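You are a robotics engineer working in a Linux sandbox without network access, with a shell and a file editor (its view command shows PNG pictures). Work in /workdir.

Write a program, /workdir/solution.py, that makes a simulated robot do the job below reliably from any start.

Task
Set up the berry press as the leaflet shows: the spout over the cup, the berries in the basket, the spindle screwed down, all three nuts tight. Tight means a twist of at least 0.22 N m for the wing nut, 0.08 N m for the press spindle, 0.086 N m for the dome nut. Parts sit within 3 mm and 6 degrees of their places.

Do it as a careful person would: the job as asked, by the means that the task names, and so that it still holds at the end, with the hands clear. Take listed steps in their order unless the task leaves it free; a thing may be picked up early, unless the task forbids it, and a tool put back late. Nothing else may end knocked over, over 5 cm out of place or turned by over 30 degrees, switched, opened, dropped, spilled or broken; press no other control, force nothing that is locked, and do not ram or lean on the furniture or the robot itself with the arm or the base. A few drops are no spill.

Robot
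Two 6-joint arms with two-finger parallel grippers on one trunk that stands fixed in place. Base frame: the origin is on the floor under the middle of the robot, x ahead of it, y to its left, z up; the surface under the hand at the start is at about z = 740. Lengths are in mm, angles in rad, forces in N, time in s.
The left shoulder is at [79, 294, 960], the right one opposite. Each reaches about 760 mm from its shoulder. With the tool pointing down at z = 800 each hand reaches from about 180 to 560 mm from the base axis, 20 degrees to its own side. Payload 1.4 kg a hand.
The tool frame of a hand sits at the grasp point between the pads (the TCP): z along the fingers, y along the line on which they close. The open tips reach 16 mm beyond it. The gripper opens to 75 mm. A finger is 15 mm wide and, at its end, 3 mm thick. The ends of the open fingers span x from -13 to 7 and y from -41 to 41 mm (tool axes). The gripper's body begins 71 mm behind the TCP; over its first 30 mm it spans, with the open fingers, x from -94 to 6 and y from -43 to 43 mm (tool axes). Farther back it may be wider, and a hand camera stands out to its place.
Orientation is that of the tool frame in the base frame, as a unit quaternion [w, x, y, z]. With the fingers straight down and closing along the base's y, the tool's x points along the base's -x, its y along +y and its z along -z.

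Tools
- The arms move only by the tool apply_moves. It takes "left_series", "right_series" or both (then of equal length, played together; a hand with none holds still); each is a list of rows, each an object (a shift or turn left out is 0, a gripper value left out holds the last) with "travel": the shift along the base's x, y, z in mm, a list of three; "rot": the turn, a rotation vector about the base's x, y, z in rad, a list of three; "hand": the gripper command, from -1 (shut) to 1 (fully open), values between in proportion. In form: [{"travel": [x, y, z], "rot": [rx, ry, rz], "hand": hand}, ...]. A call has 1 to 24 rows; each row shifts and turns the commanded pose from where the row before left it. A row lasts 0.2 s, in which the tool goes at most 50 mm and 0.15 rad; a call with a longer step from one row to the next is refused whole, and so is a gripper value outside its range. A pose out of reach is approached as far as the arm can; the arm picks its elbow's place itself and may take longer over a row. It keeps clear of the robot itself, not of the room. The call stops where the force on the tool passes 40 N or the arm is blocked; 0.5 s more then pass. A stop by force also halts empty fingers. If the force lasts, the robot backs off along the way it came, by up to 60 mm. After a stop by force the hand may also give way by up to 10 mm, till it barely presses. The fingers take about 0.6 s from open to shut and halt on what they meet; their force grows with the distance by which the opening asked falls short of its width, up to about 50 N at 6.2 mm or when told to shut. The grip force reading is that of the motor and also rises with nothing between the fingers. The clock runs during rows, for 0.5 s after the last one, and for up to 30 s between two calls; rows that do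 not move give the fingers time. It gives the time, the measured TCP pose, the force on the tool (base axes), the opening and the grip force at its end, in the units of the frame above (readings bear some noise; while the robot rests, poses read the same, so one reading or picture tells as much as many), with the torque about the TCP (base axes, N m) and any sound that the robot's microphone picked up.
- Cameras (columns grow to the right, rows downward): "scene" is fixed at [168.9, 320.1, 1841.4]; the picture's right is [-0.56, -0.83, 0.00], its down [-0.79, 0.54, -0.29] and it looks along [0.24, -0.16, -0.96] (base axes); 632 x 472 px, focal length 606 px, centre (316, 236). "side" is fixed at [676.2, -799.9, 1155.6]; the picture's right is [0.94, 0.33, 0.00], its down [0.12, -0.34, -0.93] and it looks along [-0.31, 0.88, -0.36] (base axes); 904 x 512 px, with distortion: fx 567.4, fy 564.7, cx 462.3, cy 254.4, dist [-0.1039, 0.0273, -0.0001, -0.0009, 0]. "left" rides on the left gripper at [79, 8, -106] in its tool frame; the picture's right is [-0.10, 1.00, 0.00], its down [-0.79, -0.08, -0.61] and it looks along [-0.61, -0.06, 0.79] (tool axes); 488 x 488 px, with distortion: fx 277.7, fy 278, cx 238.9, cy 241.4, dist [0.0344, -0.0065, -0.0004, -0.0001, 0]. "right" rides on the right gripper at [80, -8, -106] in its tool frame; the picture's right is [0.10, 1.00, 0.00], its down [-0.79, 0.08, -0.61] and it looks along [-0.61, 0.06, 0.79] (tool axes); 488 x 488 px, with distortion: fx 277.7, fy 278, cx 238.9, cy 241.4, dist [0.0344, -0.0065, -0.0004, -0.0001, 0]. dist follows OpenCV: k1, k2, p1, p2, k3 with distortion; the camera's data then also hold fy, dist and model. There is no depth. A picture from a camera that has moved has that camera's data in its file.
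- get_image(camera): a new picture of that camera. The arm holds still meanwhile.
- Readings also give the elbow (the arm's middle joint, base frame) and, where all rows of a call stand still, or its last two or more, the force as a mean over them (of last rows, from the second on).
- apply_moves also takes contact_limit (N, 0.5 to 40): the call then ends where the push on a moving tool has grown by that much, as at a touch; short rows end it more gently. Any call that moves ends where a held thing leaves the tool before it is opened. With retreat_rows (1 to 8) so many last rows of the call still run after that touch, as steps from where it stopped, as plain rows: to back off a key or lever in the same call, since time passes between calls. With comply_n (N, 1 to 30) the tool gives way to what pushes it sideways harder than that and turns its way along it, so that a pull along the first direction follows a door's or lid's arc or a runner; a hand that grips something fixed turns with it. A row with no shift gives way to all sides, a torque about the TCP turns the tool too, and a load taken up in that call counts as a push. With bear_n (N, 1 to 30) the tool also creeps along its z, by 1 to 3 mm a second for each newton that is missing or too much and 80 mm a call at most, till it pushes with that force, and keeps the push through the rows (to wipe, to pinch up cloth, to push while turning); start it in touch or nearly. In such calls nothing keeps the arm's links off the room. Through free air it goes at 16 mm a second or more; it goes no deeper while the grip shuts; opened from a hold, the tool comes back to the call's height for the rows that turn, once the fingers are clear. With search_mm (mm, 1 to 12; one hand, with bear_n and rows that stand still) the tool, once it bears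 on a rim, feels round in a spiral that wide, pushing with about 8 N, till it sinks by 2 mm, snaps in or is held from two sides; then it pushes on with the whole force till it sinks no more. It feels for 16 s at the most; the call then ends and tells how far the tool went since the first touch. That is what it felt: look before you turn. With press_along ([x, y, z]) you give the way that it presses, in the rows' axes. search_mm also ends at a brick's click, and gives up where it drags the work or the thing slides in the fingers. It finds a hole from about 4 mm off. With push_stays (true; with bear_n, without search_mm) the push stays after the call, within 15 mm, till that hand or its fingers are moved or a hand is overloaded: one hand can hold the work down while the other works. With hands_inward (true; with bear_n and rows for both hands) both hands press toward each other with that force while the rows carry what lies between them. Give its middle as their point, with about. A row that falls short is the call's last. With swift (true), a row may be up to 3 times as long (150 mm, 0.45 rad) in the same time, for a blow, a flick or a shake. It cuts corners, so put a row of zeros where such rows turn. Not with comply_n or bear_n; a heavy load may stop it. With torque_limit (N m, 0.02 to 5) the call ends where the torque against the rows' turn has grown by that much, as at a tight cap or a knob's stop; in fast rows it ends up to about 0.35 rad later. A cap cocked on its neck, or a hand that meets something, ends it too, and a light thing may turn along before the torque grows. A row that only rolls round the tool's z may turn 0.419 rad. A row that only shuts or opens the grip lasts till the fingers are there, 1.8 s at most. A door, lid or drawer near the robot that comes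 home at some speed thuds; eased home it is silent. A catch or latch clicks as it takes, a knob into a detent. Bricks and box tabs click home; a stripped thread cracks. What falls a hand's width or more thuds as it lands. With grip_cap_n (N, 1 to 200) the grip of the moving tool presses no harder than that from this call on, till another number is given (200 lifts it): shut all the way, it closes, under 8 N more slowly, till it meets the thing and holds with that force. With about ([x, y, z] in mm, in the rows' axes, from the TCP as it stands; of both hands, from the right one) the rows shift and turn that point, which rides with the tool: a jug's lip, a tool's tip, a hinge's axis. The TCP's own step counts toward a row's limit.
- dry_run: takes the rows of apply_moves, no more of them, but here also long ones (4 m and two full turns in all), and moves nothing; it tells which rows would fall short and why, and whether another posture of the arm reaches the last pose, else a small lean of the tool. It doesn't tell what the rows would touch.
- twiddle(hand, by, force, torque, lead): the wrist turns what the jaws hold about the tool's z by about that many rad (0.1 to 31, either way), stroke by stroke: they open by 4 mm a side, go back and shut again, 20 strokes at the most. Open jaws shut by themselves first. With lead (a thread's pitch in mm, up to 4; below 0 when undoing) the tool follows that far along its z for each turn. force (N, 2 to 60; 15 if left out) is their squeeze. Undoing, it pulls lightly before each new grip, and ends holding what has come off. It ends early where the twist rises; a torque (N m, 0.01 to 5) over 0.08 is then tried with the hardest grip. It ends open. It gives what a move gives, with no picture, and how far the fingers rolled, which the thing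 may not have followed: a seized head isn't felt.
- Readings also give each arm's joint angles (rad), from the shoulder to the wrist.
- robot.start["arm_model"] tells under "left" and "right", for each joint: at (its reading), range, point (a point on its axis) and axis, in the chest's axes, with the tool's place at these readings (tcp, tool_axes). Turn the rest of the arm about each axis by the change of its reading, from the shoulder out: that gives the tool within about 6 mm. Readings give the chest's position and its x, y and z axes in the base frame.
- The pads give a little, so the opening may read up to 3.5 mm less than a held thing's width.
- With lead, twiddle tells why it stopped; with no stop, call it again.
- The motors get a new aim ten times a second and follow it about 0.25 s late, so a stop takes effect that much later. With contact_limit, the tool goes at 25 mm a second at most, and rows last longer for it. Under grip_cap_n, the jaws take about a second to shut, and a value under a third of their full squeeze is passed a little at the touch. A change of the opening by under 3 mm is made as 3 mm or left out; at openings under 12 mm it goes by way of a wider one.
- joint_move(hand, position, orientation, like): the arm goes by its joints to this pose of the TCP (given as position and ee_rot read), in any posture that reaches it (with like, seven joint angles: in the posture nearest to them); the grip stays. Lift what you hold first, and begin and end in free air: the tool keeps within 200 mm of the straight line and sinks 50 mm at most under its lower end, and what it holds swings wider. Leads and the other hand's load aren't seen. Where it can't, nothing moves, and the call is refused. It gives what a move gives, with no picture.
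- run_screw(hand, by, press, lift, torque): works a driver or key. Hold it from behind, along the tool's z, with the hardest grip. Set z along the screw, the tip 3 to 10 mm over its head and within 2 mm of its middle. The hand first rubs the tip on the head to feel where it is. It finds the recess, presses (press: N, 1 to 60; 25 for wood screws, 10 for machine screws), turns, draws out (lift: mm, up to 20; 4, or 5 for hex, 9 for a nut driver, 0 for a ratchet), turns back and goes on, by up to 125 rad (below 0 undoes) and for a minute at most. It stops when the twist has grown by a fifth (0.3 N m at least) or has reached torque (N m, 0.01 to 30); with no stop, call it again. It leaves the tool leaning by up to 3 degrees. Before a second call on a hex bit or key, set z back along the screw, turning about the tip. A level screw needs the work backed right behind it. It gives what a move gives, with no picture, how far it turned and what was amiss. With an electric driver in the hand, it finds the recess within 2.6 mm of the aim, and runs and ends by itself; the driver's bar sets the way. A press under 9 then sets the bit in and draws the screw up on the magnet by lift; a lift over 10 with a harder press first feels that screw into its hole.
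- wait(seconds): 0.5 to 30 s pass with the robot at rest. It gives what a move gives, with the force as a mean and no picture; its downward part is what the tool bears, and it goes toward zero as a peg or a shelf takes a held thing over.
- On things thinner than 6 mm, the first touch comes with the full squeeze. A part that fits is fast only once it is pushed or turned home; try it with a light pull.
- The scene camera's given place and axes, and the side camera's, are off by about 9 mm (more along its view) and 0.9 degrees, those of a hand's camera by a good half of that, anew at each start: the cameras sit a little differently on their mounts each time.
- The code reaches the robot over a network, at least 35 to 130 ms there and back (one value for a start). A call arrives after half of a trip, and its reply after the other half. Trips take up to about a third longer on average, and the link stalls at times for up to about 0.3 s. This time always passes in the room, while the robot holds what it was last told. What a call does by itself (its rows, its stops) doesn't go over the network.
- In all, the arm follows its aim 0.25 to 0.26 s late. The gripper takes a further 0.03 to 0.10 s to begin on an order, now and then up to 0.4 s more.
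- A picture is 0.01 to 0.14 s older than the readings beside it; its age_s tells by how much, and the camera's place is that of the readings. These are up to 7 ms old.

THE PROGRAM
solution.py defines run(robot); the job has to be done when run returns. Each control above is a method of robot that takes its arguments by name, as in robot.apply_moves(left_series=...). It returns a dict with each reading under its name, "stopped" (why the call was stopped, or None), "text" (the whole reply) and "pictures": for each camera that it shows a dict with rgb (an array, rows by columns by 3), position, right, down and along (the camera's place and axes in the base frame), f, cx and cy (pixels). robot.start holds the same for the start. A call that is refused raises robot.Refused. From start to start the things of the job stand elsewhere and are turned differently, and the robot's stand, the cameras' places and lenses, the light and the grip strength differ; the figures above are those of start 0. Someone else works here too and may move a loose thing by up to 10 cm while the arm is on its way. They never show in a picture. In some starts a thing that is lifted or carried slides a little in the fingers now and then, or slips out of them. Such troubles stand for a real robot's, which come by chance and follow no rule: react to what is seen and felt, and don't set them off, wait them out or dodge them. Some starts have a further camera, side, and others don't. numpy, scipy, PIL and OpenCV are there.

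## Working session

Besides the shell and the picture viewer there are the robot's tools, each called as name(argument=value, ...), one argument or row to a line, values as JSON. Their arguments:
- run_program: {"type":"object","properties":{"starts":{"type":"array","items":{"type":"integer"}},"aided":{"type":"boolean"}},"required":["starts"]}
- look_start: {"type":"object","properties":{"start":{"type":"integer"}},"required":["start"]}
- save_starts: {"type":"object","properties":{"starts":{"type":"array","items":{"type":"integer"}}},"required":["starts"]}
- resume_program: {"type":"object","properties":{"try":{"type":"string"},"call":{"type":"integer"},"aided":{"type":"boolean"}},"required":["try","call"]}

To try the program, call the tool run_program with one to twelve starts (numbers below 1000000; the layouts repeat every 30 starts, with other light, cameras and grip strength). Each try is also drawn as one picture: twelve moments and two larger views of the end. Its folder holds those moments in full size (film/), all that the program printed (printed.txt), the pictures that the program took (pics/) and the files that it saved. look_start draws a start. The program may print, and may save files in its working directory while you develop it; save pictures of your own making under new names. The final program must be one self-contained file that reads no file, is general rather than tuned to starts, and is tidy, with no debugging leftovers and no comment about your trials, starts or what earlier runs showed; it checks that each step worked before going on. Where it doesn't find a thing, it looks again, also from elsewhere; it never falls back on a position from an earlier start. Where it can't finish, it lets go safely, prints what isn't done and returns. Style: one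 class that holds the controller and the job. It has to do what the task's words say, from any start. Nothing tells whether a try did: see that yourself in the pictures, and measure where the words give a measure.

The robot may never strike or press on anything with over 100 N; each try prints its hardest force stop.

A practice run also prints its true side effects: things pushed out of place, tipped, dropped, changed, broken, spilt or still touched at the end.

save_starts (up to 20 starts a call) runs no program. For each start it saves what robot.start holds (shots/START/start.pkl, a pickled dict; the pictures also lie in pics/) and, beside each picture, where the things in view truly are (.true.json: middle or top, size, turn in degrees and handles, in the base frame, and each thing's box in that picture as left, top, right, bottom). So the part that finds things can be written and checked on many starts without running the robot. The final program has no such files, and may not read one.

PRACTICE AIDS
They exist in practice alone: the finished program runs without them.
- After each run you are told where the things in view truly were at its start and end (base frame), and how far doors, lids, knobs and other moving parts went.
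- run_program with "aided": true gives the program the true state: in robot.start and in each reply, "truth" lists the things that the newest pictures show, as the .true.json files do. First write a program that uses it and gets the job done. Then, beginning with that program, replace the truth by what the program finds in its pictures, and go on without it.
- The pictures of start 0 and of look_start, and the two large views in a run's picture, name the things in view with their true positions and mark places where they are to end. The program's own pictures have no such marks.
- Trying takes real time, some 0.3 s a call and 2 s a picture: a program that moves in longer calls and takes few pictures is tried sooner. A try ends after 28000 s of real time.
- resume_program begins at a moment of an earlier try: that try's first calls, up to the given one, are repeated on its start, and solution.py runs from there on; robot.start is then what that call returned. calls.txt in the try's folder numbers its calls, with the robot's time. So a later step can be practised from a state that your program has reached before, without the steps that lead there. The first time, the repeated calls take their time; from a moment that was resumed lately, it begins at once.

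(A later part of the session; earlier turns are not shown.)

```bash
cd /workdir && cat src/p1_geometry.py src/p2_models.py
```

```text
"""Sets up the berry press as its leaflet shows.

Every part is found by fitting its known edges to the pictures. The same fits calibrate the
hand cameras and the arms' joint readings, and steer each part onto its seat. The frame is
drawn within reach first, and parts that no hand can take straight to it are handed on by
way of the table. Lengths are in mm, angles in rad; poses are 4 x 4 matrices.
"""
from collections import namedtuple
from copy import copy
from functools import partial
from itertools import product

import cv2
import numpy as np
from numpy.linalg import inv, norm
from scipy.spatial import ConvexHull

PI = np.pi
DEG = PI / 180
UP = np.array([0.0, 0.0, 1.0])
DOWN = np.diag([-1.0, 1.0, -1.0])
TABLE = 740.0
TABLE_HALF = np.array([320.0, 600.0])
STAND = np.array([169.0, 438.0, 854.0])
WOOD = (0.235, -0.41)


# ---------------------------------------------------------------- poses

def rot_x(a):
    c, s = np.cos(a), np.sin(a)
    return np.array([[1, 0, 0], [0, c, -s], [0, s, c]])


def rot_y(a):
    c, s = np.cos(a), np.sin(a)
    return np.array([[c, 0, s], [0, 1, 0], [-s, 0, c]])


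def rot_z(a):
    c, s = np.cos(a), np.sin(a)
    return np.array([[c, -s, 0], [s, c, 0], [0, 0, 1]])


def rot_exp(vector):
    return cv2.Rodrigues(np.array(vector, float))[0]


def rot_log(R):
    v = np.array([R[2, 1] - R[1, 2], R[0, 2] - R[2, 0], R[1, 0] - R[0, 1]]) / 2
    s, c = norm(v), (np.trace(R) - 1) / 2
    if s < 1e-6:
        return v if c > 0 else cv2.Rodrigues(np.ascontiguousarray(R))[0].ravel()
    return v * np.arctan2(s, c) / s


def rot_nearest(M):
    u, _, v = np.linalg.svd(M)
    return u @ v


def pose(R=None, p=(0, 0, 0)):
    T = np.eye(4)
    if R is not None:
        T[:3, :3] = R
    T[:3, 3] = p
    return T


def flat(x, y, yaw=0.0, z=TABLE):
    """The pose of something that stands upright."""
    return pose(rot_z(yaw), (x, y, z))


def apply(T, points):
    return np.asarray(points, float) @ T[:3, :3].T + T[:3, 3]


def shifted(T, d):
    T = T.copy()
    T[..., :3, 3] += d
    return T


def nudged(T, x):
    """T shifted by x[:3] and turned by x[3:] about its own origin, along the outer axes."""
    return pose(rot_exp(x[3:]) @ T[:3, :3], T[:3, 3] + x[:3])


def offset(T, T0):
    """The x for which nudged(T0, x) is T."""
    return np.concatenate([T[:3, 3] - T0[:3, 3], rot_log(T[:3, :3] @ T0[:3, :3].T)])


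def turned(T, centre, vector):
    R = rot_exp(vector)
    return pose(R @ T[:3, :3], centre + R @ (T[:3, 3] - centre))


def unit(v):
    return v / max(norm(v), 1e-9)


def wrap(a, period=2 * PI):
    return (a + period / 2) % period - period / 2


def yaw_of(T):
    return np.arctan2(T[1, 0], T[0, 0])


def lean_of(T):
    return np.arccos(np.clip(T[2, 2], -1, 1))


def aim(heading, tilt=0.0, roll=0.0):
    """A tool that points down, leans its tips toward the heading and rolls about itself."""
    return rot_z(heading) @ rot_y(-tilt) @ rot_z(roll) @ DOWN


# ---------------------------------------------------------------- solids with visible edges

class Lathe:
    """A solid of revolution. Its profile is a list of (r, z, weight of the circle there).

    A circle with a negative weight is no edge, but shows where it is part of the outline.
    """

    def __init__(self, profile, T=None, outline=1.0, step=2.0):
        self.profile = np.array(profile, float)
        self.T = pose() if T is None else T
        self.back = inv(self.T)
        self.outline, self.step = outline, step
        self.circles, self.bends = [np.zeros((0, 7))], []
        for i, (r, z, weight) in enumerate(self.profile):
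            n = int(np.clip(2 * PI * r / step, 16, 90))
            c, s = np.cos(np.arange(n) * 2 * PI / n), np.sin(np.arange(n) * 2 * PI / n)
            circle = np.stack([r * c, r * s, z + 0 * c, -s, c, 0 * c, abs(weight) + 0 * c], 1)
            if weight > 0:
                self.circles.append(circle)
            elif weight < 0:
                faces = [np.stack([dz * c, dz * s, 0 * c - dr], 1) for dr, dz, _ in np.diff(self.profile[i - 1:i + 2], axis=0)]
                self.bends.append((circle, faces))

    def edges(self, eye):
        """Rows of point, tangent and weight along the circles and the outline."""
        e = apply(self.back, eye)
        rows = self.circles + [circle[((e - circle[:, :3]) * faces).sum(2).prod(0) < 0] for circle, faces in self.bends]
        for (r0, z0, _), (r1, z1, _) in zip(self.profile, self.profile[1:]):
            if z1 - z0 > 0.9 and self.outline:
                c = (r0 + (r1 - r0) * (e[2] - z0) / (z1 - z0)) / (np.hypot(e[0], e[1]) + 1e-9)
                for side in (1, -1) if abs(c) < 1 else ():
                    u = rot_z(np.arctan2(e[1], e[0]) + side * np.arccos(c))[:, 0]
                    rows.append(line(u * r0 + z0 * UP, u * r1 + z1 * UP, self.outline, self.step))
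        rows = np.vstack(rows)
        return np.hstack([apply(self.T, rows[:, :3]), rows[:, 3:6] @ self.T[:3, :3].T, rows[:, 6:]])

    def hides(self, points, eye):
        points = apply(self.back, points)
        rays = apply(self.back, eye) - points
        length = norm(rays, axis=1)
        (x, y, z), (dx, dy, dz) = points.T, rays.T / length
        hit = np.zeros(len(points), bool)
        with np.errstate(all="ignore"):
            for (r0, z0, _), (r1, z1, _) in zip(self.profile, self.profile[1:]):
                if z0 == z1:
                    t = (z0 - z) / dz
                    r = np.hypot(x + t * dx, y + t * dy)
                    hit |= (t > 0.3) & (t < length) & ((r - r0) * (r - r1) <= 0)
                    continue
                k = (r1 - r0) / (z1 - z0)
                r, dr = r0 + k * (z - z0), k * dz
                a, b = dx * dx + dy * dy - dr * dr, x * dx + y * dy - r * dr
                root = np.sqrt(b * b - a * (x * x + y * y - r * r))
                for t in ((-b - root) / a, (-b + root) / a):
                    h = z + t * dz
                    hit |= (t > 0.3) & (t < length) & ((h - z0) * (h - z1) <= 0)
        return hit

    def distance(self, points):
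        x, y, z = apply(self.back, points).T
        spans = np.diff(self.profile[:, :2], axis=0)
        d = np.stack([np.hypot(x, y), z], 1)[:, None] - self.profile[:-1, :2]
        along = np.clip((d * spans).sum(2) / (spans ** 2).sum(1), 0, 1)
        return norm(d - along[..., None] * spans, axis=2).min(1, initial=1e3)


class Hull:
    """A convex solid, with the rows of its visible edges."""

    def __init__(self, corners, lines=()):
        self.faces = np.unique(ConvexHull(np.array(corners, float)).equations.round(7), axis=0)
        self.rows = np.vstack([np.zeros((0, 7)), *lines])

    def edges(self, eye):
        return self.rows

    def hides(self, points, eye):
        rays = eye - points
        length = norm(rays, axis=1)
        slope = rays / length[:, None] @ self.faces[:, :3].T + 1e-12
        t = (-0.02 - points @ self.faces[:, :3].T - self.faces[:, 3]) / slope
        leave = np.minimum(np.where(slope > 0, t, 1e9).min(1), length)
        return leave - np.maximum(np.where(slope < 0, t, 0).max(1), 0) > 0.2

    def distance(self, points):
        return (points @ self.faces[:, :3].T + self.faces[:, 3]).max(1)


def line(a, b, weight, step, trim=0.0):
    u, length = unit(b - a), norm(b - a) - 2 * trim
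    n = int(length / step + 1.4)
    points = a + (trim + (np.arange(n)[:, None] + 0.5) * length / n) * u
    return np.hstack([points, np.tile([*u, weight], (n, 1))])


def prism(polygon, z0, z1, weights, T=None, step=2.0, trim=0.0):
    """weights: of the lower, the upper and the upright edges."""
    low, high = (apply(pose() if T is None else T, [(x, y, z) for x, y in polygon]) for z in (z0, z1))
    pairs = (zip(low, np.roll(low, 1, 0)), zip(high, np.roll(high, 1, 0)), zip(low, high))
    lines = [line(a, b, w, step, trim) for w, group in zip(weights, pairs) if w for a, b in group]
    return Hull(np.vstack([low, high]), lines)


def box(x0, x1, y0, y1):
    return [(x0, y0), (x1, y0), (x1, y1), (x0, y1)]


def hidden(solids, points, eye):
    hit = np.zeros(len(points), bool)
    for solid in solids:
        hit |= solid.hides(points, eye)
    return hit


def planar(numbers):
    """Complex numbers as points of the plane."""
    return np.stack([numbers.real, numbers.imag], -1)


def outside(corners, points):
    """How far points of the plane lie outside the convex outline with these corners."""
    sides = ConvexHull(corners).equations
    return (points @ sides[:, :2].T + sides[:, 2]).max(-1)

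# ---------------------------------------------------------------- the parts and the fingers
# Each part has its origin at the middle of its underside. The frame's origin lies under the
# press axis, with the posts along x and the cup toward -y.

POST_X, POST_TOP, SHOULDER, PLATTER, RING_Y = 80.0, 180.6, 152.7, 52.3, -92.8
BASE_PLATE = [(-104.5, 59.7), (-104.5, -60), (-40, -127.5), (40, -127.5), (104.5, -60), (104.5, 59.7)]

SOLIDS = {
    "frame": [
        prism(BASE_PLATE, 3.5, 12, (0.3, 1, 0), step=4, trim=12),
        Lathe([(22.6, 15.5, 0.5), (22.6, 12, 0.3)], pose(p=(0, RING_Y, 0)), 0, 3),
        Lathe([(25, 12, 0), (25, 45.4, 0), (56.7, 45.4, 0.5), (56.7, PLATTER, 1), (0, PLATTER, 0)], outline=0),
        *[Lathe([(11, 12, 0), (11, 20.6, 0.5), (6.9, 25.4, 0.3), (6.9, SHOULDER, 1), (3.9, SHOULDER, 0.3),
                 (3.9, POST_TOP, 1), (0, POST_TOP, 0)], pose(p=(x, 0, 0)), step=2.5) for x in (-POST_X, POST_X)]],
    "cup": [Lathe([(0, 0, 0), (20.7, 0, 0.5), (22.5, 30.5, 0), (23.9, 31.5, 0.7), (23.9, 33, 0.7),
                   (21.5, 33.1, 1), (18.5, 3, 0.3), (0, 3, 0)])],
    "pan": [
        Lathe([(0, 0, 0), (49.3, 0, 0.5), (50, 20, 1), (46.9, 20, 1), (46.9, 4.2, 0.5), (3.7, 4.2, 0.5),
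               (3.7, 11, 1), (0, 11, 0)], step=2.5),
        prism(box(-9, 9, -82, -50), 1.3, 3.8, (0.5, 0.3, 0)),
        *[prism(box(x, x + 3, -82, -50), 3.8, 13, (0, 1, 0.5)) for x in (-9, 6)]],
    "disc": [Lathe([(5.3, 0, 0.3), (26.5, 0, 0.6), (26.5, 9.2, 1), (5.3, 9.2, 1.5), (5.3, 0, 0)])],
    "basket": [Lathe([(27.1, 0, 0.3), (30, 0, 0.6), (30, 67, 1), (27.1, 67, 1), (27.1, 0, 0)])],
    "berries": [Lathe([(0, 0, 0), (19.3, 0, -1), (23, 4.1, -1), (24.1, 12.4, -1), (24.4, 25.6, -1), (22.3, 36.3, -1),
                       (13.7, 41, -1), (0, 41.5, 0)])],
    "plate": [Lathe([(0, 0, 0), (26.5, 0, 0.5), (26.5, 9, 1), (10, 9.9, 0.6), (10, 32, 1), (0, 32, 0)])],
    "yoke": [
        prism(box(-93.7, 93.7, -11.9, 11.9), 0, 15.5, (0.7, 1, 0.5), step=2.5, trim=1),
        Lathe([(11.9, 15.5, 0.6), (11.9, 20.2, 1), (7.4, 20.2, 1), (7.4, 15.5, 0)], step=1.5),
        *[Lathe([(4.7, 15.6, 1.5)], pose(p=(x, 0, 0))) for x in (-POST_X, POST_X)]],
    "wing": [
        Lathe([(0, 0, 0), (9, 0, 0.7), (9.2, 10.3, 1), (4.4, 10.3, 1), (4.4, 2, 0), (0, 2, 0)], step=1.5),
        *[prism([(8 * s, 2.4), (18.2 * s, 7.6), (20.6 * s, 18.8), (13.5 * s, 21.3), (8.3 * s, 11)], -2, 2,
                (1, 1, 1), pose(rot_x(PI / 2)), 1.5) for s in (-1, 1)]],
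    "spindle": [Lathe([(0, 0, 0), (5.3, 0, 1), (6.8, 1.5, 0), (6.8, 44.2, 0.3), (13.1, 44.2, 1), (13.1, 56.1, 1),
                       (3.8, 56.1, 0.3), (3.8, 74, 1), (0, 74, 0)], step=1.5)],
    "handle": [
        Lathe([(4.4, 0, 0.5), (13.9, 0, 1), (13.9, 10, 0.6), (4.4, 10, 1), (4.4, 0, 0)], step=1.5),
        *[Lathe([(3.8, 13, 0), (3.85, 27.1, 0), (5.1, 30.1, 0), (5.1, 36.6, 0), (2.7, 38.5, 0.7), (0, 39, 0)],
                pose(rot_z(k * PI / 2) @ rot_y(PI / 2), (0, 0, 5.2)), step=1.5) for k in range(4)]],
    "dome": [Lathe([(0, 0, 0), (9.5, 0, 1), (9.5, 7.9, 0.5), (9.05, 8.9, 0), (9.05, 12, 0.3), (6.9, 16, 0.3),
                    (4.6, 19.1, 0.3), (0, 19.1, 0)], step=1.2)],
    "leaflet": [prism([(-96, 0), (97, 0), (60, 265), (50, 265)], -210, 210, (1, 1, 1), pose(rot_z(PI / 2) @ rot_x(PI / 2)), 12)],
    "holder": [Lathe([(0, 0, 0), (28, 0, 0.6), (28, 25.8, 1), (7.8, 25.8, 1), (7.8, 4, 0.2), (0, 4, 0)])],
}

# How much brighter, redder and bluer than the table each kind of thing is on the whole, as logarithms.
STEEL, BRASS = (0, -0.12, 0.22), (-0.43, 0.135, -0.4)
TINTS = {"frame": (-0.66, 0.52, 0.16), "cup": (-0.1, -0.12, 0.25), "pan": STEEL, "disc": (-0.14, 0.07, -0.11),
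         "basket": (-0.17, -0.03, 0.08), "berries": (-0.52, 0.43, 0.38), "plate": STEEL, "yoke": (-0.79, 0.56, 0.05),
         "wing": BRASS, "spindle": (-0.12, -0.06, 0.14), "handle": (-0.77, -0.04, 0.14), "dome": BRASS,
         "leaflet": (0.22, -0.04, 0.24), "holder": (-0.9, 0.25, 0.08)}

# The share of a kind's edges that has to show for a match to be more likely right than wrong.
SHARES = {"frame": 0.25, "cup": 0.32, "pan": 0.3, "disc": 0.35, "basket": 0.36, "berries": 0.33, "plate": 0.37, "yoke": 0.27,
          "wing": 0.3, "spindle": 0.29, "handle": 0.28, "dome": 0.38, "leaflet": 0.17, "holder": 0.28}

# The order in which the kinds are sought in a picture: the plainest first, and together those that may be mixed up.
ROUNDS = [["frame"], ["leaflet"], ["yoke", "holder", "handle", "berries", "pan"], ["cup", "plate", "disc", "wing", "dome"],
          ["basket", "spindle"]]

# Sections of a finger in the tool frame: z and thickness at its front, x, y and z of its back edge.
FINGER = [(15, 2.95, 5.1, 0.06, 15), (8, 4.27, -3.5, 0.04, 14.42), (-2, 6.0, -10.56, 0.15, 7.37),
          (-12, 7.85, -16.35, 0.19, 1.09), (-28, 14.51, -24.57, 0.78, -7.79),
          (-44, 21.21, -32.81, 1.35, -16.75), (-56, 26.01, -40.34, 1.82, -25.32)]
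ROBOT = Hull(STAND * list(product((-1, 1), repeat=3)))
RAIL = Hull([(x, y, z) for x in (-94, 9) for y in (-110, 110) for z in (-100, -55)])


def finger_solids(gap, pad=0.0):
    """Both fingers at this opening; with pad, widened by that much to mask what lies near them."""
    solids = []
    for s in (-1, 1):
        cuts = [np.array([(7.09, s * (gap / 2 + thick + pad), z + pad), (xb, s * (gap / 2 + yb - pad), zb + pad),
                          (7.09, s * (gap / 2 + 0.39 - 0.06 * z - pad), z + pad)]) for z, thick, xb, yb, zb in FINGER]
        if pad:
            cuts.append(cuts[-1] + [(0, 0, -2), (-30, 0, -32), (0, 0, -2)])
            solids += [Hull(np.vstack(cuts[:4])), Hull(np.vstack(cuts[3:]))]
            continue
        for a, b in zip(cuts, cuts[1:]):
            lines = [line(p, q, w, 1.5) for p, q, w in zip(a, b, (1, 1, 0.3))]
            solids.append(Hull(np.vstack([a, b]), lines + [line(a[0], a[2], 3, 1.5)] * (a is cuts[0])))
    return solids


def pinch(point, heading, tilt, depth):
    """The tool's pose that has the middle of the pads at point, and the tips depth below it."""
    R = aim(0, tilt)
    ahead, _, height = R @ np.transpose([(7.1, 0, -20), (7.1, 0, 15.3), (-3.5, 0, 14.4), (-11, 0, 7), (-11, 0, -20)])
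    tip = height.argmin()
    level = height[tip] + depth
    middle = np.mean([np.interp(level, height[tip::way], ahead[tip::way]) for way in (1, -1)])
    return pose(rot_z(heading), point) @ pose(R, (-middle, 0, -level))


class Grip:
    """A way to pinch a part as it lies on the table.

    The pads go to one of the points, at one of the headings and tilts (in degrees), and the tips reach
    depth below it; grounded tips then rest on something. The hand comes in open by width + spare.
    """

    def __init__(self, points, headings, depth, width, spare=22, squeeze=200, grounded=True,
                 tilts=(-25, -12, 0, 15, 25, 35, 42, 48, 52)):
        self.width, self.spare, self.squeeze, self.grounded = width, spare, squeeze, grounded
        self.height, self.open = points[0][2], min(width + spare, 75)
        self.pinches = np.array([pinch(point, np.arctan2(point[1], point[0]) * (width == 3) + heading * DEG, tilt * DEG, depth)
                                 for point in points for heading in headings for tilt in tilts])
        self.grasps = self.strains = None

    def fits(self, gap):
        """Whether the fingers, shut to this opening, have the part between them."""
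        return max(self.width - 5, 0.8) < gap < self.width + 4


FAR = dict(grounded=False, tilts=(25, 40, 48, 53, 57, 60))
RIM = [48.5 * rot_z(a * DEG)[:, 0] + 14 * UP for a in range(-45, 226, 15)]
COLLAR = 12.5

# For each part: how many turns leave it alike, its weight, the grip that sets it in its place,
# and shallow or askew grips that only serve to bring it nearer.
HANDLING = {
    "cup": (24, 0.5, Grip([(0, 0, 22)], [0], 13, 44, 20, 25, False)),
    "pan": (1, 2.1, Grip(RIM, [-90, 90], 7.5, 3, grounded=False)),
    "disc": (24, 0.2, Grip([(0, 0, 5.5)], [0], 5.5, 53, 20)),
    "basket": (24, 1.5, Grip([(0, 0, 50)], [0], 13, 60, 15, 25, False)),
    "berries": (24, 0.4, Grip([(0, 0, 29)], [0], 6, 47, 24, 5, False)),
    "plate": (24, 0.7, Grip([(0, 0, 21)], [0], 11.5, 20, 18), Grip([(0, 0, 27)], [0], 7, 20, **FAR)),
    "yoke": (2, 4.6, Grip([(x, 0, 9) for x in (0, -30, 30, -60, 60, -84, 84)], [0], 9, 24),
             Grip([(0, 0, 18.5)], range(45, 136, 9), 3, 24, 14, tilts=FAR["tilts"])),
    "wing": (2, 0.2, Grip([(0, 0, 5.5)], [0], 5.5, 18.4), Grip([(0, 0, 5.5)], [-36, -18, 18, 36], 5.5, 18.4, 26),
             Grip([(-16.5, 0, 16)], range(-30, 31, 10), 4, 4, **FAR)),
    "spindle": (24, 1.0, Grip([(COLLAR, 0, 12)], [0, 180], 12, 26, tilts=(-36, -25, -12, 0, 15, 30, 42, 48, 52)),
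                Grip([(COLLAR, 0, 12)], [-22, 22, 158, 202], 12, 26, 28),
                Grip([(COLLAR - 1.3, 0, 23)], [*range(-120, -59, 10), *range(60, 121, 10)], 3, 12, **FAR)),
    "handle": (4, 0.5, Grip([(0, 0, 5.5)], [45], 5.5, 27.8, 18)),
    "dome": (24, 0.2, Grip([(0, 0, 6)], [0], 6, 19)),
}

# The leaflet's steps: the part that each one sits on and its place from there, the heights above
# that place at which it enters and at which it is let go, and how far it may lie aside.
Step = namedtuple("Step", "on place entry release play")
STEPS = {
    "cup": Step(None, (0, RING_Y, 12), 3.5, 0, 1.5),
    "pan": Step(None, (0, 0, PLATTER), 6.3, 0, 1.5),
    "disc": Step("pan", (0, 0, 4), 6.8, 0, 1.5),
    "basket": Step("disc", (0, 0, 0), 9.2, 0, 1.5),
    "berries": Step("basket", (0, 0, 9.2), 58, 37, 5),
    "plate": Step("basket", (0, 0, 50.5), 16.5, 0, 1.5),
    "yoke": Step(None, (0, 0, SHOULDER), POST_TOP - SHOULDER, 0, 1.5),
    "wing 1": Step(None, (-POST_X, 0, SHOULDER + 15.5), 12.4, 7.8, 1.5),
    "wing 2": Step(None, (POST_X, 0, SHOULDER + 15.5), 12.4, 7.8, 1.5),
    "spindle": Step("yoke", (0, 0, -12), 32.2, 24.3, 1.5),
    "handle": Step("spindle", (0, 0, 56.1), 17.9, 0, 1.5),
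    "dome": Step("spindle", (0, 0, 66.9), 7.1, 7.1, 1.5),
}

# A thread's pitch, the twist that makes it tight, the height on the part at which the fingers
# turn it, and the opening at which they go round it.
Thread = namedtuple("Thread", "pitch tight grip open")
THREADS = {"wing": Thread(1.25, 0.22, 7, 50), "spindle": Thread(6.0, 0.08, 48, 40), "dome": Thread(1.25, 0.086, 6, 33)}
RESTS = {"spindle": pose(rot_y(81.6 * DEG), (-37, 0, 6.5))}


class Part:
    """A thing on the table. It lies at spot (x, y, yaw), sits at seat in the frame, or is in a hand."""

    def __init__(self, name, slot):
        self.name, self.kind, self.slot = name, name.split()[0], slot
        self.solids, self.rest = SOLIDS[self.kind], RESTS.get(self.kind, pose())
        self.step, self.enough = STEPS.get(name), {"frame": 0.42, "berries": 0.27, "spindle": 0.25}.get(name, 0.33)
        self.spot = self.seat = None
        self.trust, self.caught = 0.0, False
        self.points = np.vstack([solid.edges(eye)[:, :3] for solid in self.solids for eye in 900 * np.eye(3)])
        self.cloud = self.points[::len(self.points) // 90 + 1]
        self.size = norm(self.points, axis=1).max()
        self.top = apply(self.rest, self.points)[:, 2].max()
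        self.radius = norm(apply(self.rest, self.points)[:, :2], axis=1).max()
        self.tint = np.array(TINTS[self.kind])
        self.turns, self.weight, *self.grips = HANDLING.get(self.kind, (24 if name == "holder" else 1, 0))
        self.grip = self.grips[0] if self.grips else None
        self.yaws = 1 if self.kind in RESTS else self.turns
        self.alike = np.array([pose(rot_z(2 * PI * k / self.turns)) for k in range(self.turns)])
        for grip in self.grips:
            grip.grasps = self.alike[:None if grip is self.grip else self.yaws] @ (inv(self.rest) @ grip.pinches)[:, None]
            grip.strains = (self.weight * np.cross(grip.pinches[:, :3, 3], grip.pinches[:, :3, 1])[:, 2] / 170) ** 2

    def footprint(self, T):
        """Evenly spaced points round the outline that the part has from above at the pose T."""
        corners = cv2.convexHull(apply(T, self.points)[:, :2].astype(np.float32))[:, 0] @ (1, 1j)
        corners = np.append(corners, corners[0])
        marks = np.append(0, np.cumsum(np.abs(np.diff(corners))))
        return planar(np.interp(np.linspace(0, marks[-1], int(marks[-1] / 25) + 9)[1:], marks, corners))

    def spot_at(self, T):
        """The spot of the part at the pose T, turned as little from its known spot as its symmetry allows."""
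        T, known = T @ inv(self.rest), 0 if self.spot is None else self.spot[2]
        return np.array([*T[:2, 3], known + wrap(yaw_of(T) - known, 2 * PI / self.yaws) * (self.yaws < 24)])

    def lift(self, grip):
        """How far above its hold the hand hovers on the table."""
        return max(45.0, self.top - grip.height + 35)
```

```bash
cd /workdir && cat src/p4_arm.py src/p5_control.py
```

```text
# ---------------------------------------------------------------- an arm

JOINT_LOW = np.array([-2.58, -1.53, 0.33, -1.535, 0.4, -2.059])
JOINT_HIGH = np.array([3.01, 2.05, 2.9, 1.535, 2.74, 2.059])
WRIST_TO_TCP = np.array([-44.0, 0.0, -166.3])
UPPER_ARM, FOREARM = 264.0, np.array([245.0, 0.0, 60.0])
STIFFNESS = np.array([80.0, 80.0, 80.0, 10.0, 10.0, 10.0]) * 1000
FRICTION = np.array([4.2, 6.5, 7.5, 6.8, 7, 6.2]) / 1000
PLAY = np.array([0.1, 0.1, 0.15, 0.2, 0.2, 0.2]) * DEG
ERROR_MEAN = np.array([0, 0, 0, 0, 0, 0, 0.6, 0, 0, 0]) * DEG
ERROR_SPREAD = np.array([1.5, 1.0, 1.0, 1.8, 2.5, 3.0, 0.4, 0.4, 0.4, 0.3]) * DEG
BODY = np.array([(-44, 0, -125, 37), (-44, 0, -166, 38), (50, 0, -118, 10), (20, 0, -122, 10),
                 *[(x, y, z, 10) for x, z in ((87, -114), (72, -119)) for y in (-12, 12)],
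                 *[(x, y, -86, 15) for x in (-80, -56, -32, -8) for y in (-29, 0, 29)]], float)
FINGER_BALLS = np.array([(x, r - 0.3, z, r)
                         for z, r in ((13, 2.4), (7, 2.7), (0, 3.2), (-8, 4), (-17, 5), (-28, 7.5), (-42, 10.5), (-60, 13))
                         for x in np.linspace(7 - r, 1.4 * r - 3.5 - 0.95 * (14.5 - z), 2 if z > 10 else 4)]
                        + [(-52, 9, -47, 9), *[(x, y, z, 8) for x, z in ((-1, -61), (-72, -58), (-87, -61)) for y in (8, 22)]])


def hand_balls(gap):
    """Balls (x, y, z, r) in the tool frame that cover the gripper, its camera and its fingers."""
    finger = FINGER_BALLS + (0, gap / 2, 0, 0)
    return np.vstack([BODY, finger, finger * (1, -1, 1, 1)])


def moved_balls(T, balls):
    return np.column_stack([apply(T, balls[:, :3]), balls[:, 3]])


class Arm:
    """What is known of one arm: its kinematics, the errors of its readings, its camera and its load.

    A "reading" is a set of joint angles as the motors count them; a pose is where the tool truly is.
    """

    def __init__(self, name, slot):
        self.name, self.slot = name, slot
        s = self.side = 1 if name == "left" else -1
        self.base = np.array([60.0, 300.0 * s, 960.0])
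        axes = [(-0.0975 * s, 0.9952, 0), (-0.7869, -0.0771 * s, -0.6123), (-0.6094, -0.0597 * s, 0.7906)]
        self.mount = pose(rot_nearest(np.transpose(axes)), (79.6, 7.9 * s, -106.5))
        self.errors = ERROR_MEAN.copy()
        self.views = self.lookouts()
        self.q = self.command = None
        self.gap, self.calls, self.tried = 75.0, 0, []
        self.load = self.load_pose = self.load_guess = self.grip = None

    def chain(self, q):
        """The tool's pose by the readings, and balls that cover the arm."""
        R = rot_z(-self.side * q[0])
        shoulder = self.base + 20 * R[:, 0]
        elbow = shoulder + R @ rot_y(q[1])[:, 2] * UPPER_ARM
        wrist = elbow + R @ rot_y(q[1] + q[2] - PI / 2) @ FOREARM
        R = R @ rot_y(q[1] + q[2] + q[3] - PI)
        knuckle = wrist - 74 * R[:, 2]
        centres = [*np.linspace(shoulder, elbow, 6)[2:], *np.linspace(elbow, wrist, 6)[1:], knuckle + 45 * R[:, 0]]
        R = R @ rot_x(self.side * (q[4] - PI / 2)) @ rot_z(self.side * q[5])
        return pose(R @ DOWN, knuckle + R @ WRIST_TO_TCP), np.column_stack([centres, np.full(10, 42.0)])

    def forward(self, q):
        return self.chain(q)[0]

    def inverse(self, T):
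        """The readings for one or many tool poses. Out of reach, the elbow's lies beyond its limit."""
        R = T[..., :3, :3] * (-1, 1, -1)
        x, y, z = np.moveaxis(T[..., :3, 3] - R @ WRIST_TO_TCP - self.base, -1, 0)
        heading = np.arctan2(y, x)
        c, s = np.cos(heading)[..., None], np.sin(heading)[..., None]
        ahead, aside = c * R[..., 0, :] + s * R[..., 1, :], c * R[..., 1, :] - s * R[..., 0, :]
        pitch = np.arctan2(ahead[..., 2], R[..., 2, 2])
        swing, roll = np.arcsin(np.clip(-aside[..., 2], -1, 1)), np.arctan2(aside[..., 0], aside[..., 1])
        r, z, length = np.hypot(x, y) - 20 + 74 * np.sin(pitch), z + 74 * np.cos(pitch), norm(FOREARM)
        bend = np.arccos(np.clip((r * r + z * z - UPPER_ARM ** 2 - length ** 2) / (2 * UPPER_ARM * length), -1, 1))
        q2 = np.arctan2(r, z) - np.arctan2(length * np.sin(bend), UPPER_ARM + length * np.cos(bend))
        q3 = bend + np.arctan2(FOREARM[2], FOREARM[0])
        side = self.side
        return np.stack([-side * heading, q2, q3, pitch - q2 - q3 + PI, PI / 2 + side * swing, side * roll], -1)

    @staticmethod
    def levers(q):
        """How much gravity bends each of the four middle joints."""
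        elbow, hand = np.sin(q[..., 1] + q[..., 2] - 0.24), np.sin(q[..., 1] + q[..., 2] + q[..., 3])
        return np.stack([0.65 * np.sin(q[..., 1]) + 0.45 * elbow + 0.15 * hand, elbow + 0.35 * hand, hand,
                         np.cos(q[..., 4])], -1)

    def friction(self, q):
        """How far each moving joint trails its command."""
        return FRICTION + (0, 0.008 * abs(self.levers(q)[0]), 0, 0, 0, 0)

    def error(self, q):
        """True minus read joint angles: fixed offsets, and sag."""
        error = np.zeros_like(q) + self.errors[:6]
        error[..., 1:5] += self.errors[6:] * self.levers(q)
        return error

    def tool(self, q=None):
        q = self.q if q is None else q
        return self.forward(q + self.error(q))

    def solve(self, T):
        """The readings at which the tool truly has the pose T."""
        q = self.inverse(T)
        return q - self.error(q - self.error(q))

    def slack(self, T):
        """How far the joint nearest to its limit is from it, with the tool at T."""
        q = self.solve(T)
        slack = np.minimum(q - JOINT_LOW, JOINT_HIGH - q).min(-1)
        return np.where(self.inverse(T)[..., 2] < 0.3, -1, slack)

    def wariness(self, tools):
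        """A cost for each of the tool's poses that grows with its likeness to holds that came to nothing."""
        cost = 0
        for T in self.tried:
            cost += 3 * np.exp(-(((tools - T)[..., :3, :] / (0.5, 0.5, 0.5, 50)) ** 2).sum((-1, -2)))
        return cost

    def lookouts(self):
        """A coarse grid of the tool's poses from which its camera may look at the table."""
        poses = np.array([pose(aim((bearing + turn) * DEG, lean * DEG), self.base + rot_z(bearing * DEG) @ (reach, 0, z))
                          for bearing in np.arange(-60, 91, 15) * self.side for reach in range(190, 560, 60) for z in (-120, -50, 25, 90)
                          for lean in (-25, -10, 5, 20, 35) for turn in (-40, 0, 40)])
        return poses[self.slack(poses) > 0.15]

    def bearing(self, p):
        return np.arctan2(p[1] - self.base[1], p[0] - self.base[0])

    def distance(self, p):
        return np.hypot(p[0] - self.base[0], p[1] - self.base[1])

    def jacobian(self, q, point=None):
        """Shift and turn, for each joint, of the tool or of a point that rides with it."""
        T = self.forward(q)
        J = np.stack([offset(self.forward(q + 1e-5 * e), T) * 1e5 for e in np.eye(6)], 1)
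        if point is not None:
            J[:3] += np.cross(J[3:].T, point - T[:3, 3]).T
        return J

    def push(self, q, force):
        """How far the commands have to lead the joints for the tool to push with this force."""
        return self.jacobian(q)[:3].T @ force / STIFFNESS if np.any(force) else 0


# ---------------------------------------------------------------- the job

RELAY_COST = 9
CATCH = 0.5
FOUND, SURE = 1.5, 3.5
SPOUT = 0.17
TRIES = 6
SHORT = "out of reach"
SEARCH = [(0, 0), (0, 0), (0, 0), (2, 0), (-2, 0), (0, 2), (0, -2), (0, 0), (2.5, 2.2), (-2.5, -2.2), (2.5, -2.2), (-2.5, 2.2)]

# A part's way in one hand: the tool's pose on it at the start, then the poses of part and tool at the end.
Leg = namedtuple("Leg", "cost arm grip grasp place tool last")
# A straight pull on the post at this x of the frame, and the spots through which the frame goes.
Pull = namedtuple("Pull", "arm post heading length spots")


class Trouble(Exception):
    """A step did not go as it should."""


class BerryPress:
    def __init__(self, robot):
        self.robot = robot
        self.left, self.right = self.arms = Arm("left", slice(0, 10)), Arm("right", slice(10, 20))
        names = ["frame", "holder", "leaflet", *STEPS]
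        self.parts = {name: Part(name, slice(20 + 3 * i, 23 + 3 * i)) for i, name in enumerate(names)}
        self.frame = self.parts["frame"]
        self.covariance = np.diag(np.concatenate([ERROR_SPREAD, ERROR_SPREAD, np.ones(3 * len(names))]) ** 2)
        self.table = flat(*find_table(View(robot.start["pictures"]["scene"])))
        self.area = self.reply = None
        self.read(robot.start)
        for arm in self.arms:
            arm.command = arm.forward(arm.q)

    # ------------------------------------------------------------ controls

    def read(self, reply):
        self.reply = reply
        for arm in self.arms:
            w, *v = unit(np.array(reply[arm.name + "_ee_rot"], float))
            R = rot_exp(2 * np.arctan2(norm(v), w) * unit(np.array(v)))
            arm.q = arm.inverse(pose(R, reply[arm.name + "_position"]))
            arm.gap = reply[arm.name + "_finger_gap"]
        return reply

    def force(self, arm):
        return np.array(self.reply[arm.name + "_contact_force"], float)

    def twist(self, arm):
        return self.reply[arm.name + "_moment"][2]

    def send(self, arm, commands, gaps=None, **options):
        """Commands a series of readings, a row for each. Returns why it stopped, if it did."""
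        rows, last = [], arm.command
        for i, q in enumerate(commands):
            T = arm.forward(np.clip(q, JOINT_LOW - (0, 0, 0.03, 0, 0, 0), JOINT_HIGH))
            step = offset(T, last)
            n = int(max(norm(step[:3]) / 49, norm(step[3:]) / (0.44 if options.get("swift") else 0.148))) + 1
            row = {"travel": (step[:3] / n).tolist(), "rot": (step[3:] / n).tolist()}
            if gaps is not None and gaps[i] is not None:
                row["hand"] = float(np.clip(gaps[i] / 37.5 - 1, -1, 1))
            rows += [row] * n
            last = T
        for i in range(0, len(rows), 24):
            arm.calls += 1
            reply = self.read(self.robot.apply_moves(**{arm.name + "_series": rows[i:i + 24]}, **options))
            if reply["stopped"] or SHORT in reply["text"]:
                arm.command = arm.forward(arm.q)
                if not reply["stopped"]:
                    dbg("   SHORT", [line for line in reply["text"].split("\n") if SHORT in line])
                    self.resync(arm)
                return reply["stopped"] or SHORT
        arm.command = last
        return None

    def resync(self, arm):
        """The robot's commanded pose creeps from call to call; this sets it to what it is meant to be."""
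        v = rot_log(arm.command[:3, :3])
        turn = [float(np.cos(norm(v) / 2)), *(np.sin(norm(v) / 2) * unit(v)).tolist()]
        try:
            self.read(self.robot.joint_move(hand=arm.name, position=arm.command[:3, 3].tolist(), orientation=turn,
                                            like=self.reply[arm.name + "_joint angles"]))
            arm.calls = 0
        except self.robot.Refused:
            pass

    def commands(self, arm, path, force=0):
        """The commands that lead the joints through these readings against friction and the load's weight."""
        force = force + UP * (arm.load.weight if arm.load else 0)
        commands, ways, path = [], np.zeros(6), np.array([arm.q, *path])
        for i, q in enumerate(path[1:]):
            ahead = path[i + 1:] - path[i]
            far = np.abs(ahead) > 0.003
            ways = np.where(far.any(0), np.sign(ahead[far.argmax(0), range(6)]), ways)
            commands.append(q + ways * arm.friction(q) + arm.push(q, force))
        return commands

    def follow(self, arm, path, gap=None, force=0, **options):
        """Leads the joints through a series of readings; a stop on the way is trouble."""
        stopped = self.send(arm, self.commands(arm, path, force), [gap] * len(path), **options)
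        if stopped:
            raise Trouble("the %s arm was stopped: %s" % (arm.name, stopped))

    @staticmethod
    def straight(arm, start, end, pace):
        """Readings along a straight line, about pace mm apart and closer toward the end."""
        step = offset(end, start)
        n = int(max(norm(step[:3]) / pace, norm(step[3:]) / 0.12)) + 1
        shares = [*np.arange(1, n) / n, 1 - 0.45 / n, 1 - 0.15 / n, 1] if norm(step[:3]) > 5 * n else np.arange(1, n + 1) / n
        return [arm.solve(nudged(start, step * share)) for share in shares]

    def slide(self, arm, T, pace=15.0, **options):
        self.follow(arm, self.straight(arm, arm.tool(), T, pace), **options)

    def rise(self, arm, height):
        """Lifts the tool straight up by this much, or as far as the arm reaches."""
        heights = np.arange(height, 0, -4.0)
        within = arm.slack(np.array([shifted(arm.tool(), h * UP) for h in heights])) > -0.02
        if within.any():
            self.slide(arm, shifted(arm.tool(), heights[within][0] * UP))

    def land(self, arm, T, lead=(), tolerance=2.0):
        """Follows the readings in lead, then comes down on the pose T; again if it ends too high or aside."""
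        target = T
        for _ in range(3):
            self.follow(arm, [*lead, *(arm.solve(shifted(target, h * UP)) for h in (8, 4, 1.5, 0))])
            miss = offset(T, arm.tool())[:3]
            dbg("   land", miss)
            if np.abs(miss).max() < tolerance:
                break
            target, lead = shifted(target, 0.6 * miss), [arm.solve(shifted(T, 9 * UP))]
        return miss

    def fingers(self, arm, gap, squeeze=200):
        if self.send(arm, [arm.q, arm.q], [None, gap], grip_cap_n=squeeze):
            self.send(arm, [arm.q], [gap], grip_cap_n=squeeze)

    # ------------------------------------------------------------ where things are

    def pose_of(self, part):
        for arm in self.arms:
            if arm.load is part:
                return arm.tool() @ arm.load_pose
        if part.seat is not None:
            return self.pose_of(self.frame) @ part.seat
        return None if part.spot is None else flat(*part.spot) @ part.rest

    def standing(self, but=()):
        """The parts with known places that are in no hand."""
        return [part for part in self.parts.values()
                if (part.spot is not None or part.seat is not None) and part not in but]

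    def unsettle(self, part, spread, turn):
        """Forgets what is known of a part's spot, but for this much."""
        self.covariance[part.slot] = self.covariance[:, part.slot] = 0
        self.covariance[part.slot, part.slot] = np.diag([spread, spread, turn]) ** 2

    def look(self, arm):
        view = View(self.robot.get_image(camera=arm.name)["pictures"][arm.name], arm.tool() @ arm.mount)
        view.blockers.append((finger_solids(arm.gap, 1.2) + [RAIL], arm.tool()))
        return view

    def screens(self, view, part, T):
        """The other parts that may hide this one."""
        eye = view.T[:3, 3]
        found = []
        for other in self.standing([part]) + [arm.load for arm in self.arms if arm.load not in (None, part)]:
            place = self.pose_of(other)
            ray, to = T[:3, 3] - eye, place[:3, 3] - eye
            if norm(to - ray * np.clip(to @ ray / (ray @ ray), 0, 1)) < part.size + other.size:
                found.append((other.solids, place))
        return found

    def fit_mount(self, arm, pictures):
        """Finds where the camera sits on the hand from the fingers in (picture, opening) pairs."""
        nominal = arm.mount
        prior = np.diag(1 / np.array([4, 4, 4, 0.005, 0.005, 0.005]) ** 2)
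        views = [(View(picture), finger_solids(gap)) for picture, gap in pictures]
        for spread in (12, 9, 6, 4, 3, 2, 1.5, 1, 1):
            rows = []
            for view, solids in views:
                view.T, view.blockers = arm.mount, []
                points, pixels, normals, weights = view.samples(solids, pose())
                distance, clear = view.nearest_edges(pixels, normals, spread)
                G = np.stack([((pixels - view.project(points + 0.01 * e)) * normals).sum(1) * 100 for e in np.eye(3)], 1)
                rows.append(np.column_stack([G, np.cross(points - arm.mount[:3, 3], G), distance, weights * clear]))
            rows = np.vstack(rows)
            J, distance, x = rows[:, :6], rows[:, 6], np.zeros(6)
            for _ in range(4):
                trust = rows[:, 7] / (1 + (2 * (distance - J @ x) / spread) ** 2) ** 1.5 * 1.3 / spread ** 2
                x = np.linalg.solve(J.T * trust @ J + prior, J.T * trust @ distance - prior @ offset(arm.mount, nominal))
            arm.mount = nudged(arm.mount, x)
        return (rows[:, 7] * (np.abs(distance - J @ x) < 0.7)).sum() / rows[:, 7].sum()

    def expect(self, arm, part):
        """How a part's seeming pose depends on what is unknown, and the covariance of that pose."""
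        p = self.pose_of(part)[:3, 3]
        J = arm.jacobian(arm.q, p)
        H = np.zeros((6, len(self.covariance)))
        H[:, arm.slot] = -np.hstack([J, J[:, 1:5] * arm.levers(arm.q)])
        H[:, part.slot] = np.transpose([np.eye(6)[0], np.eye(6)[1], [part.spot[1] - p[1], p[0] - part.spot[0], 0, 0, 0, 1]])
        return H, H @ self.covariance @ H.T + J * PLAY ** 2 @ J.T + np.diag([0.3] * 3 + [0.003] * 3) ** 2

    def sight(self, arm, view, part, start=None):
        """Fits a part on the table to a hand's picture, and learns from it about the part and the arm.

        Returns where the part is for this hand, or None where it isn't seen as expected.
        """
        mean = self.pose_of(part)
        H, S = self.expect(arm, part)
        others = self.screens(view, part, mean)
        if start is None:
            radius = np.clip(2.5 * np.sqrt(max(S[0, 0], S[1, 1])), 4, 45)
            turn = 0 if part.yaws > 4 else min(2.5 * np.sqrt(S[5, 5]), PI)
            step = min(3 / part.size, 0.2) * (1 + turn)
            poses = [flat(*part.spot + (0, 0, k * step)) @ part.rest for k in np.arange(-(turn // step), turn // step + 1)]
            heights = np.array([-1.5, 0, 1.5]) * np.sqrt(S[2, 2]) if S[2, 2] > 9 else [0]
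            found = view.search(part.solids, poses, disc_of_shifts(radius, max(1.0, radius / 22), heights), others)
            start = found[0][1] if found else mean
        spreads = (6, 4, 3, 2, 1.5, 1, 1) if S[3, 3] + S[4, 4] > 0.02 ** 2 and part.size > 60 else (3, 2, 1.5, 1.2, 1, 1)
        T, left, share = view.fit(part.solids, start, mean, S, others, spreads)
        if part is self.frame and share < 0.6:
            doubt = np.zeros(len(self.covariance))
            doubt[arm.slot], doubt[part.slot] = ERROR_SPREAD ** 2, (12 ** 2, 12 ** 2, 0.06 ** 2)
            rival = view.hunt(part.solids, T, mean, S + H * doubt @ H.T, others)
            dbg("   hunt %.2f %.2f" % (share, rival[2]))
            if rival[2] > max(share + 0.1, 0.52):
                dbg("   RECAL", show(offset(rival[0], T)))
                (T, left, share), S = rival, S + H * doubt @ H.T
                self.covariance += np.diag(doubt)
        x = offset(T, mean)
        self.note(view, part, T, others, share, x, x @ inv(S) @ x)
        if share < part.enough * (1 if part is self.frame else 0.8) or x @ inv(S) @ x > 30:
            return None
        gain = self.covariance @ H.T @ inv(S)
        self.covariance -= gain @ (S - left) @ gain.T
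        change, before = gain @ x, arm.tool()
        for each in self.arms:
            each.errors += change[each.slot]
        for each in self.parts.values():
            if each.spot is not None:
                each.spot += change[each.slot]
        shift = arm.tool() @ inv(before)
        view.T = shift @ view.T
        view.blockers[-1] = view.blockers[-1][0], arm.tool()
        return shift @ T

    def pinpoint(self, arm, part):
        """Finds a part near its known place in a new picture. Returns where it is for this hand, or None."""
        if part.seat is not None:
            return self.look_at_press(arm)[1] @ part.seat
        view = self.look(arm)
        matches = view.match(part, np.append(part.spot[:2], TABLE), 45, self.screens(view, part, self.pose_of(part)))
        dbg("   pinpoint", [(round(float(odds), 1), part.spot_at(T) - part.spot) for odds, T in matches])
        matches = [(odds + 2 * (abs(part.spot_at(T) - part.spot)[2] < 0.3), T) for odds, T in matches if odds > -1.2]
        if not matches:
            return None
        T = max(matches, key=lambda match: match[0])[1] @ inv(part.rest)
        part.spot = part.spot_at(T @ part.rest)
        self.unsettle(part, 10, 0.15)
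        return self.sight(arm, view, part, flat(*part.spot, T[2, 3]) @ part.rest)

    def refit(self, view, part, mean, spread, lean, turn, axes=np.eye(3)):
        """Fits a part that is near the pose mean. Returns its pose, and the share of its edges found."""
        others = self.screens(view, part, mean)
        covariance = np.diag([0, 0, 0, lean, lean, turn]) ** 2.0
        covariance[:3, :3] = axes * np.square(spread) @ axes.T
        shifts = disc_of_shifts(2.5, 0.25) * spread @ axes.T
        step = 2 / part.size
        poses = [mean @ pose(rot_z(k * step)) for k in np.arange(-(2 * turn // step), 2 * turn // step + 1)]
        found = view.search(part.solids, poses, shifts, others)
        if not found:
            return mean, 0.0
        T, _, share = view.fit(part.solids, found[0][1], mean, covariance, others)
        if part.kind == "pan":
            score, start = max(view.spout_turns(part, T, 0.35, others), key=lambda item: item[0], default=(0, T))
            dbg("   spout %.2f %.1f" % (score, offset(start, T)[5] / DEG))
            if score > SPOUT:
                T, _, share = view.fit(part.solids, start, mean @ inv(T) @ start, covariance, others)
        self.note(view, part, T, others, share, offset(T, mean), 0)
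        return T, share

    def note(self, *_):
        pass
```

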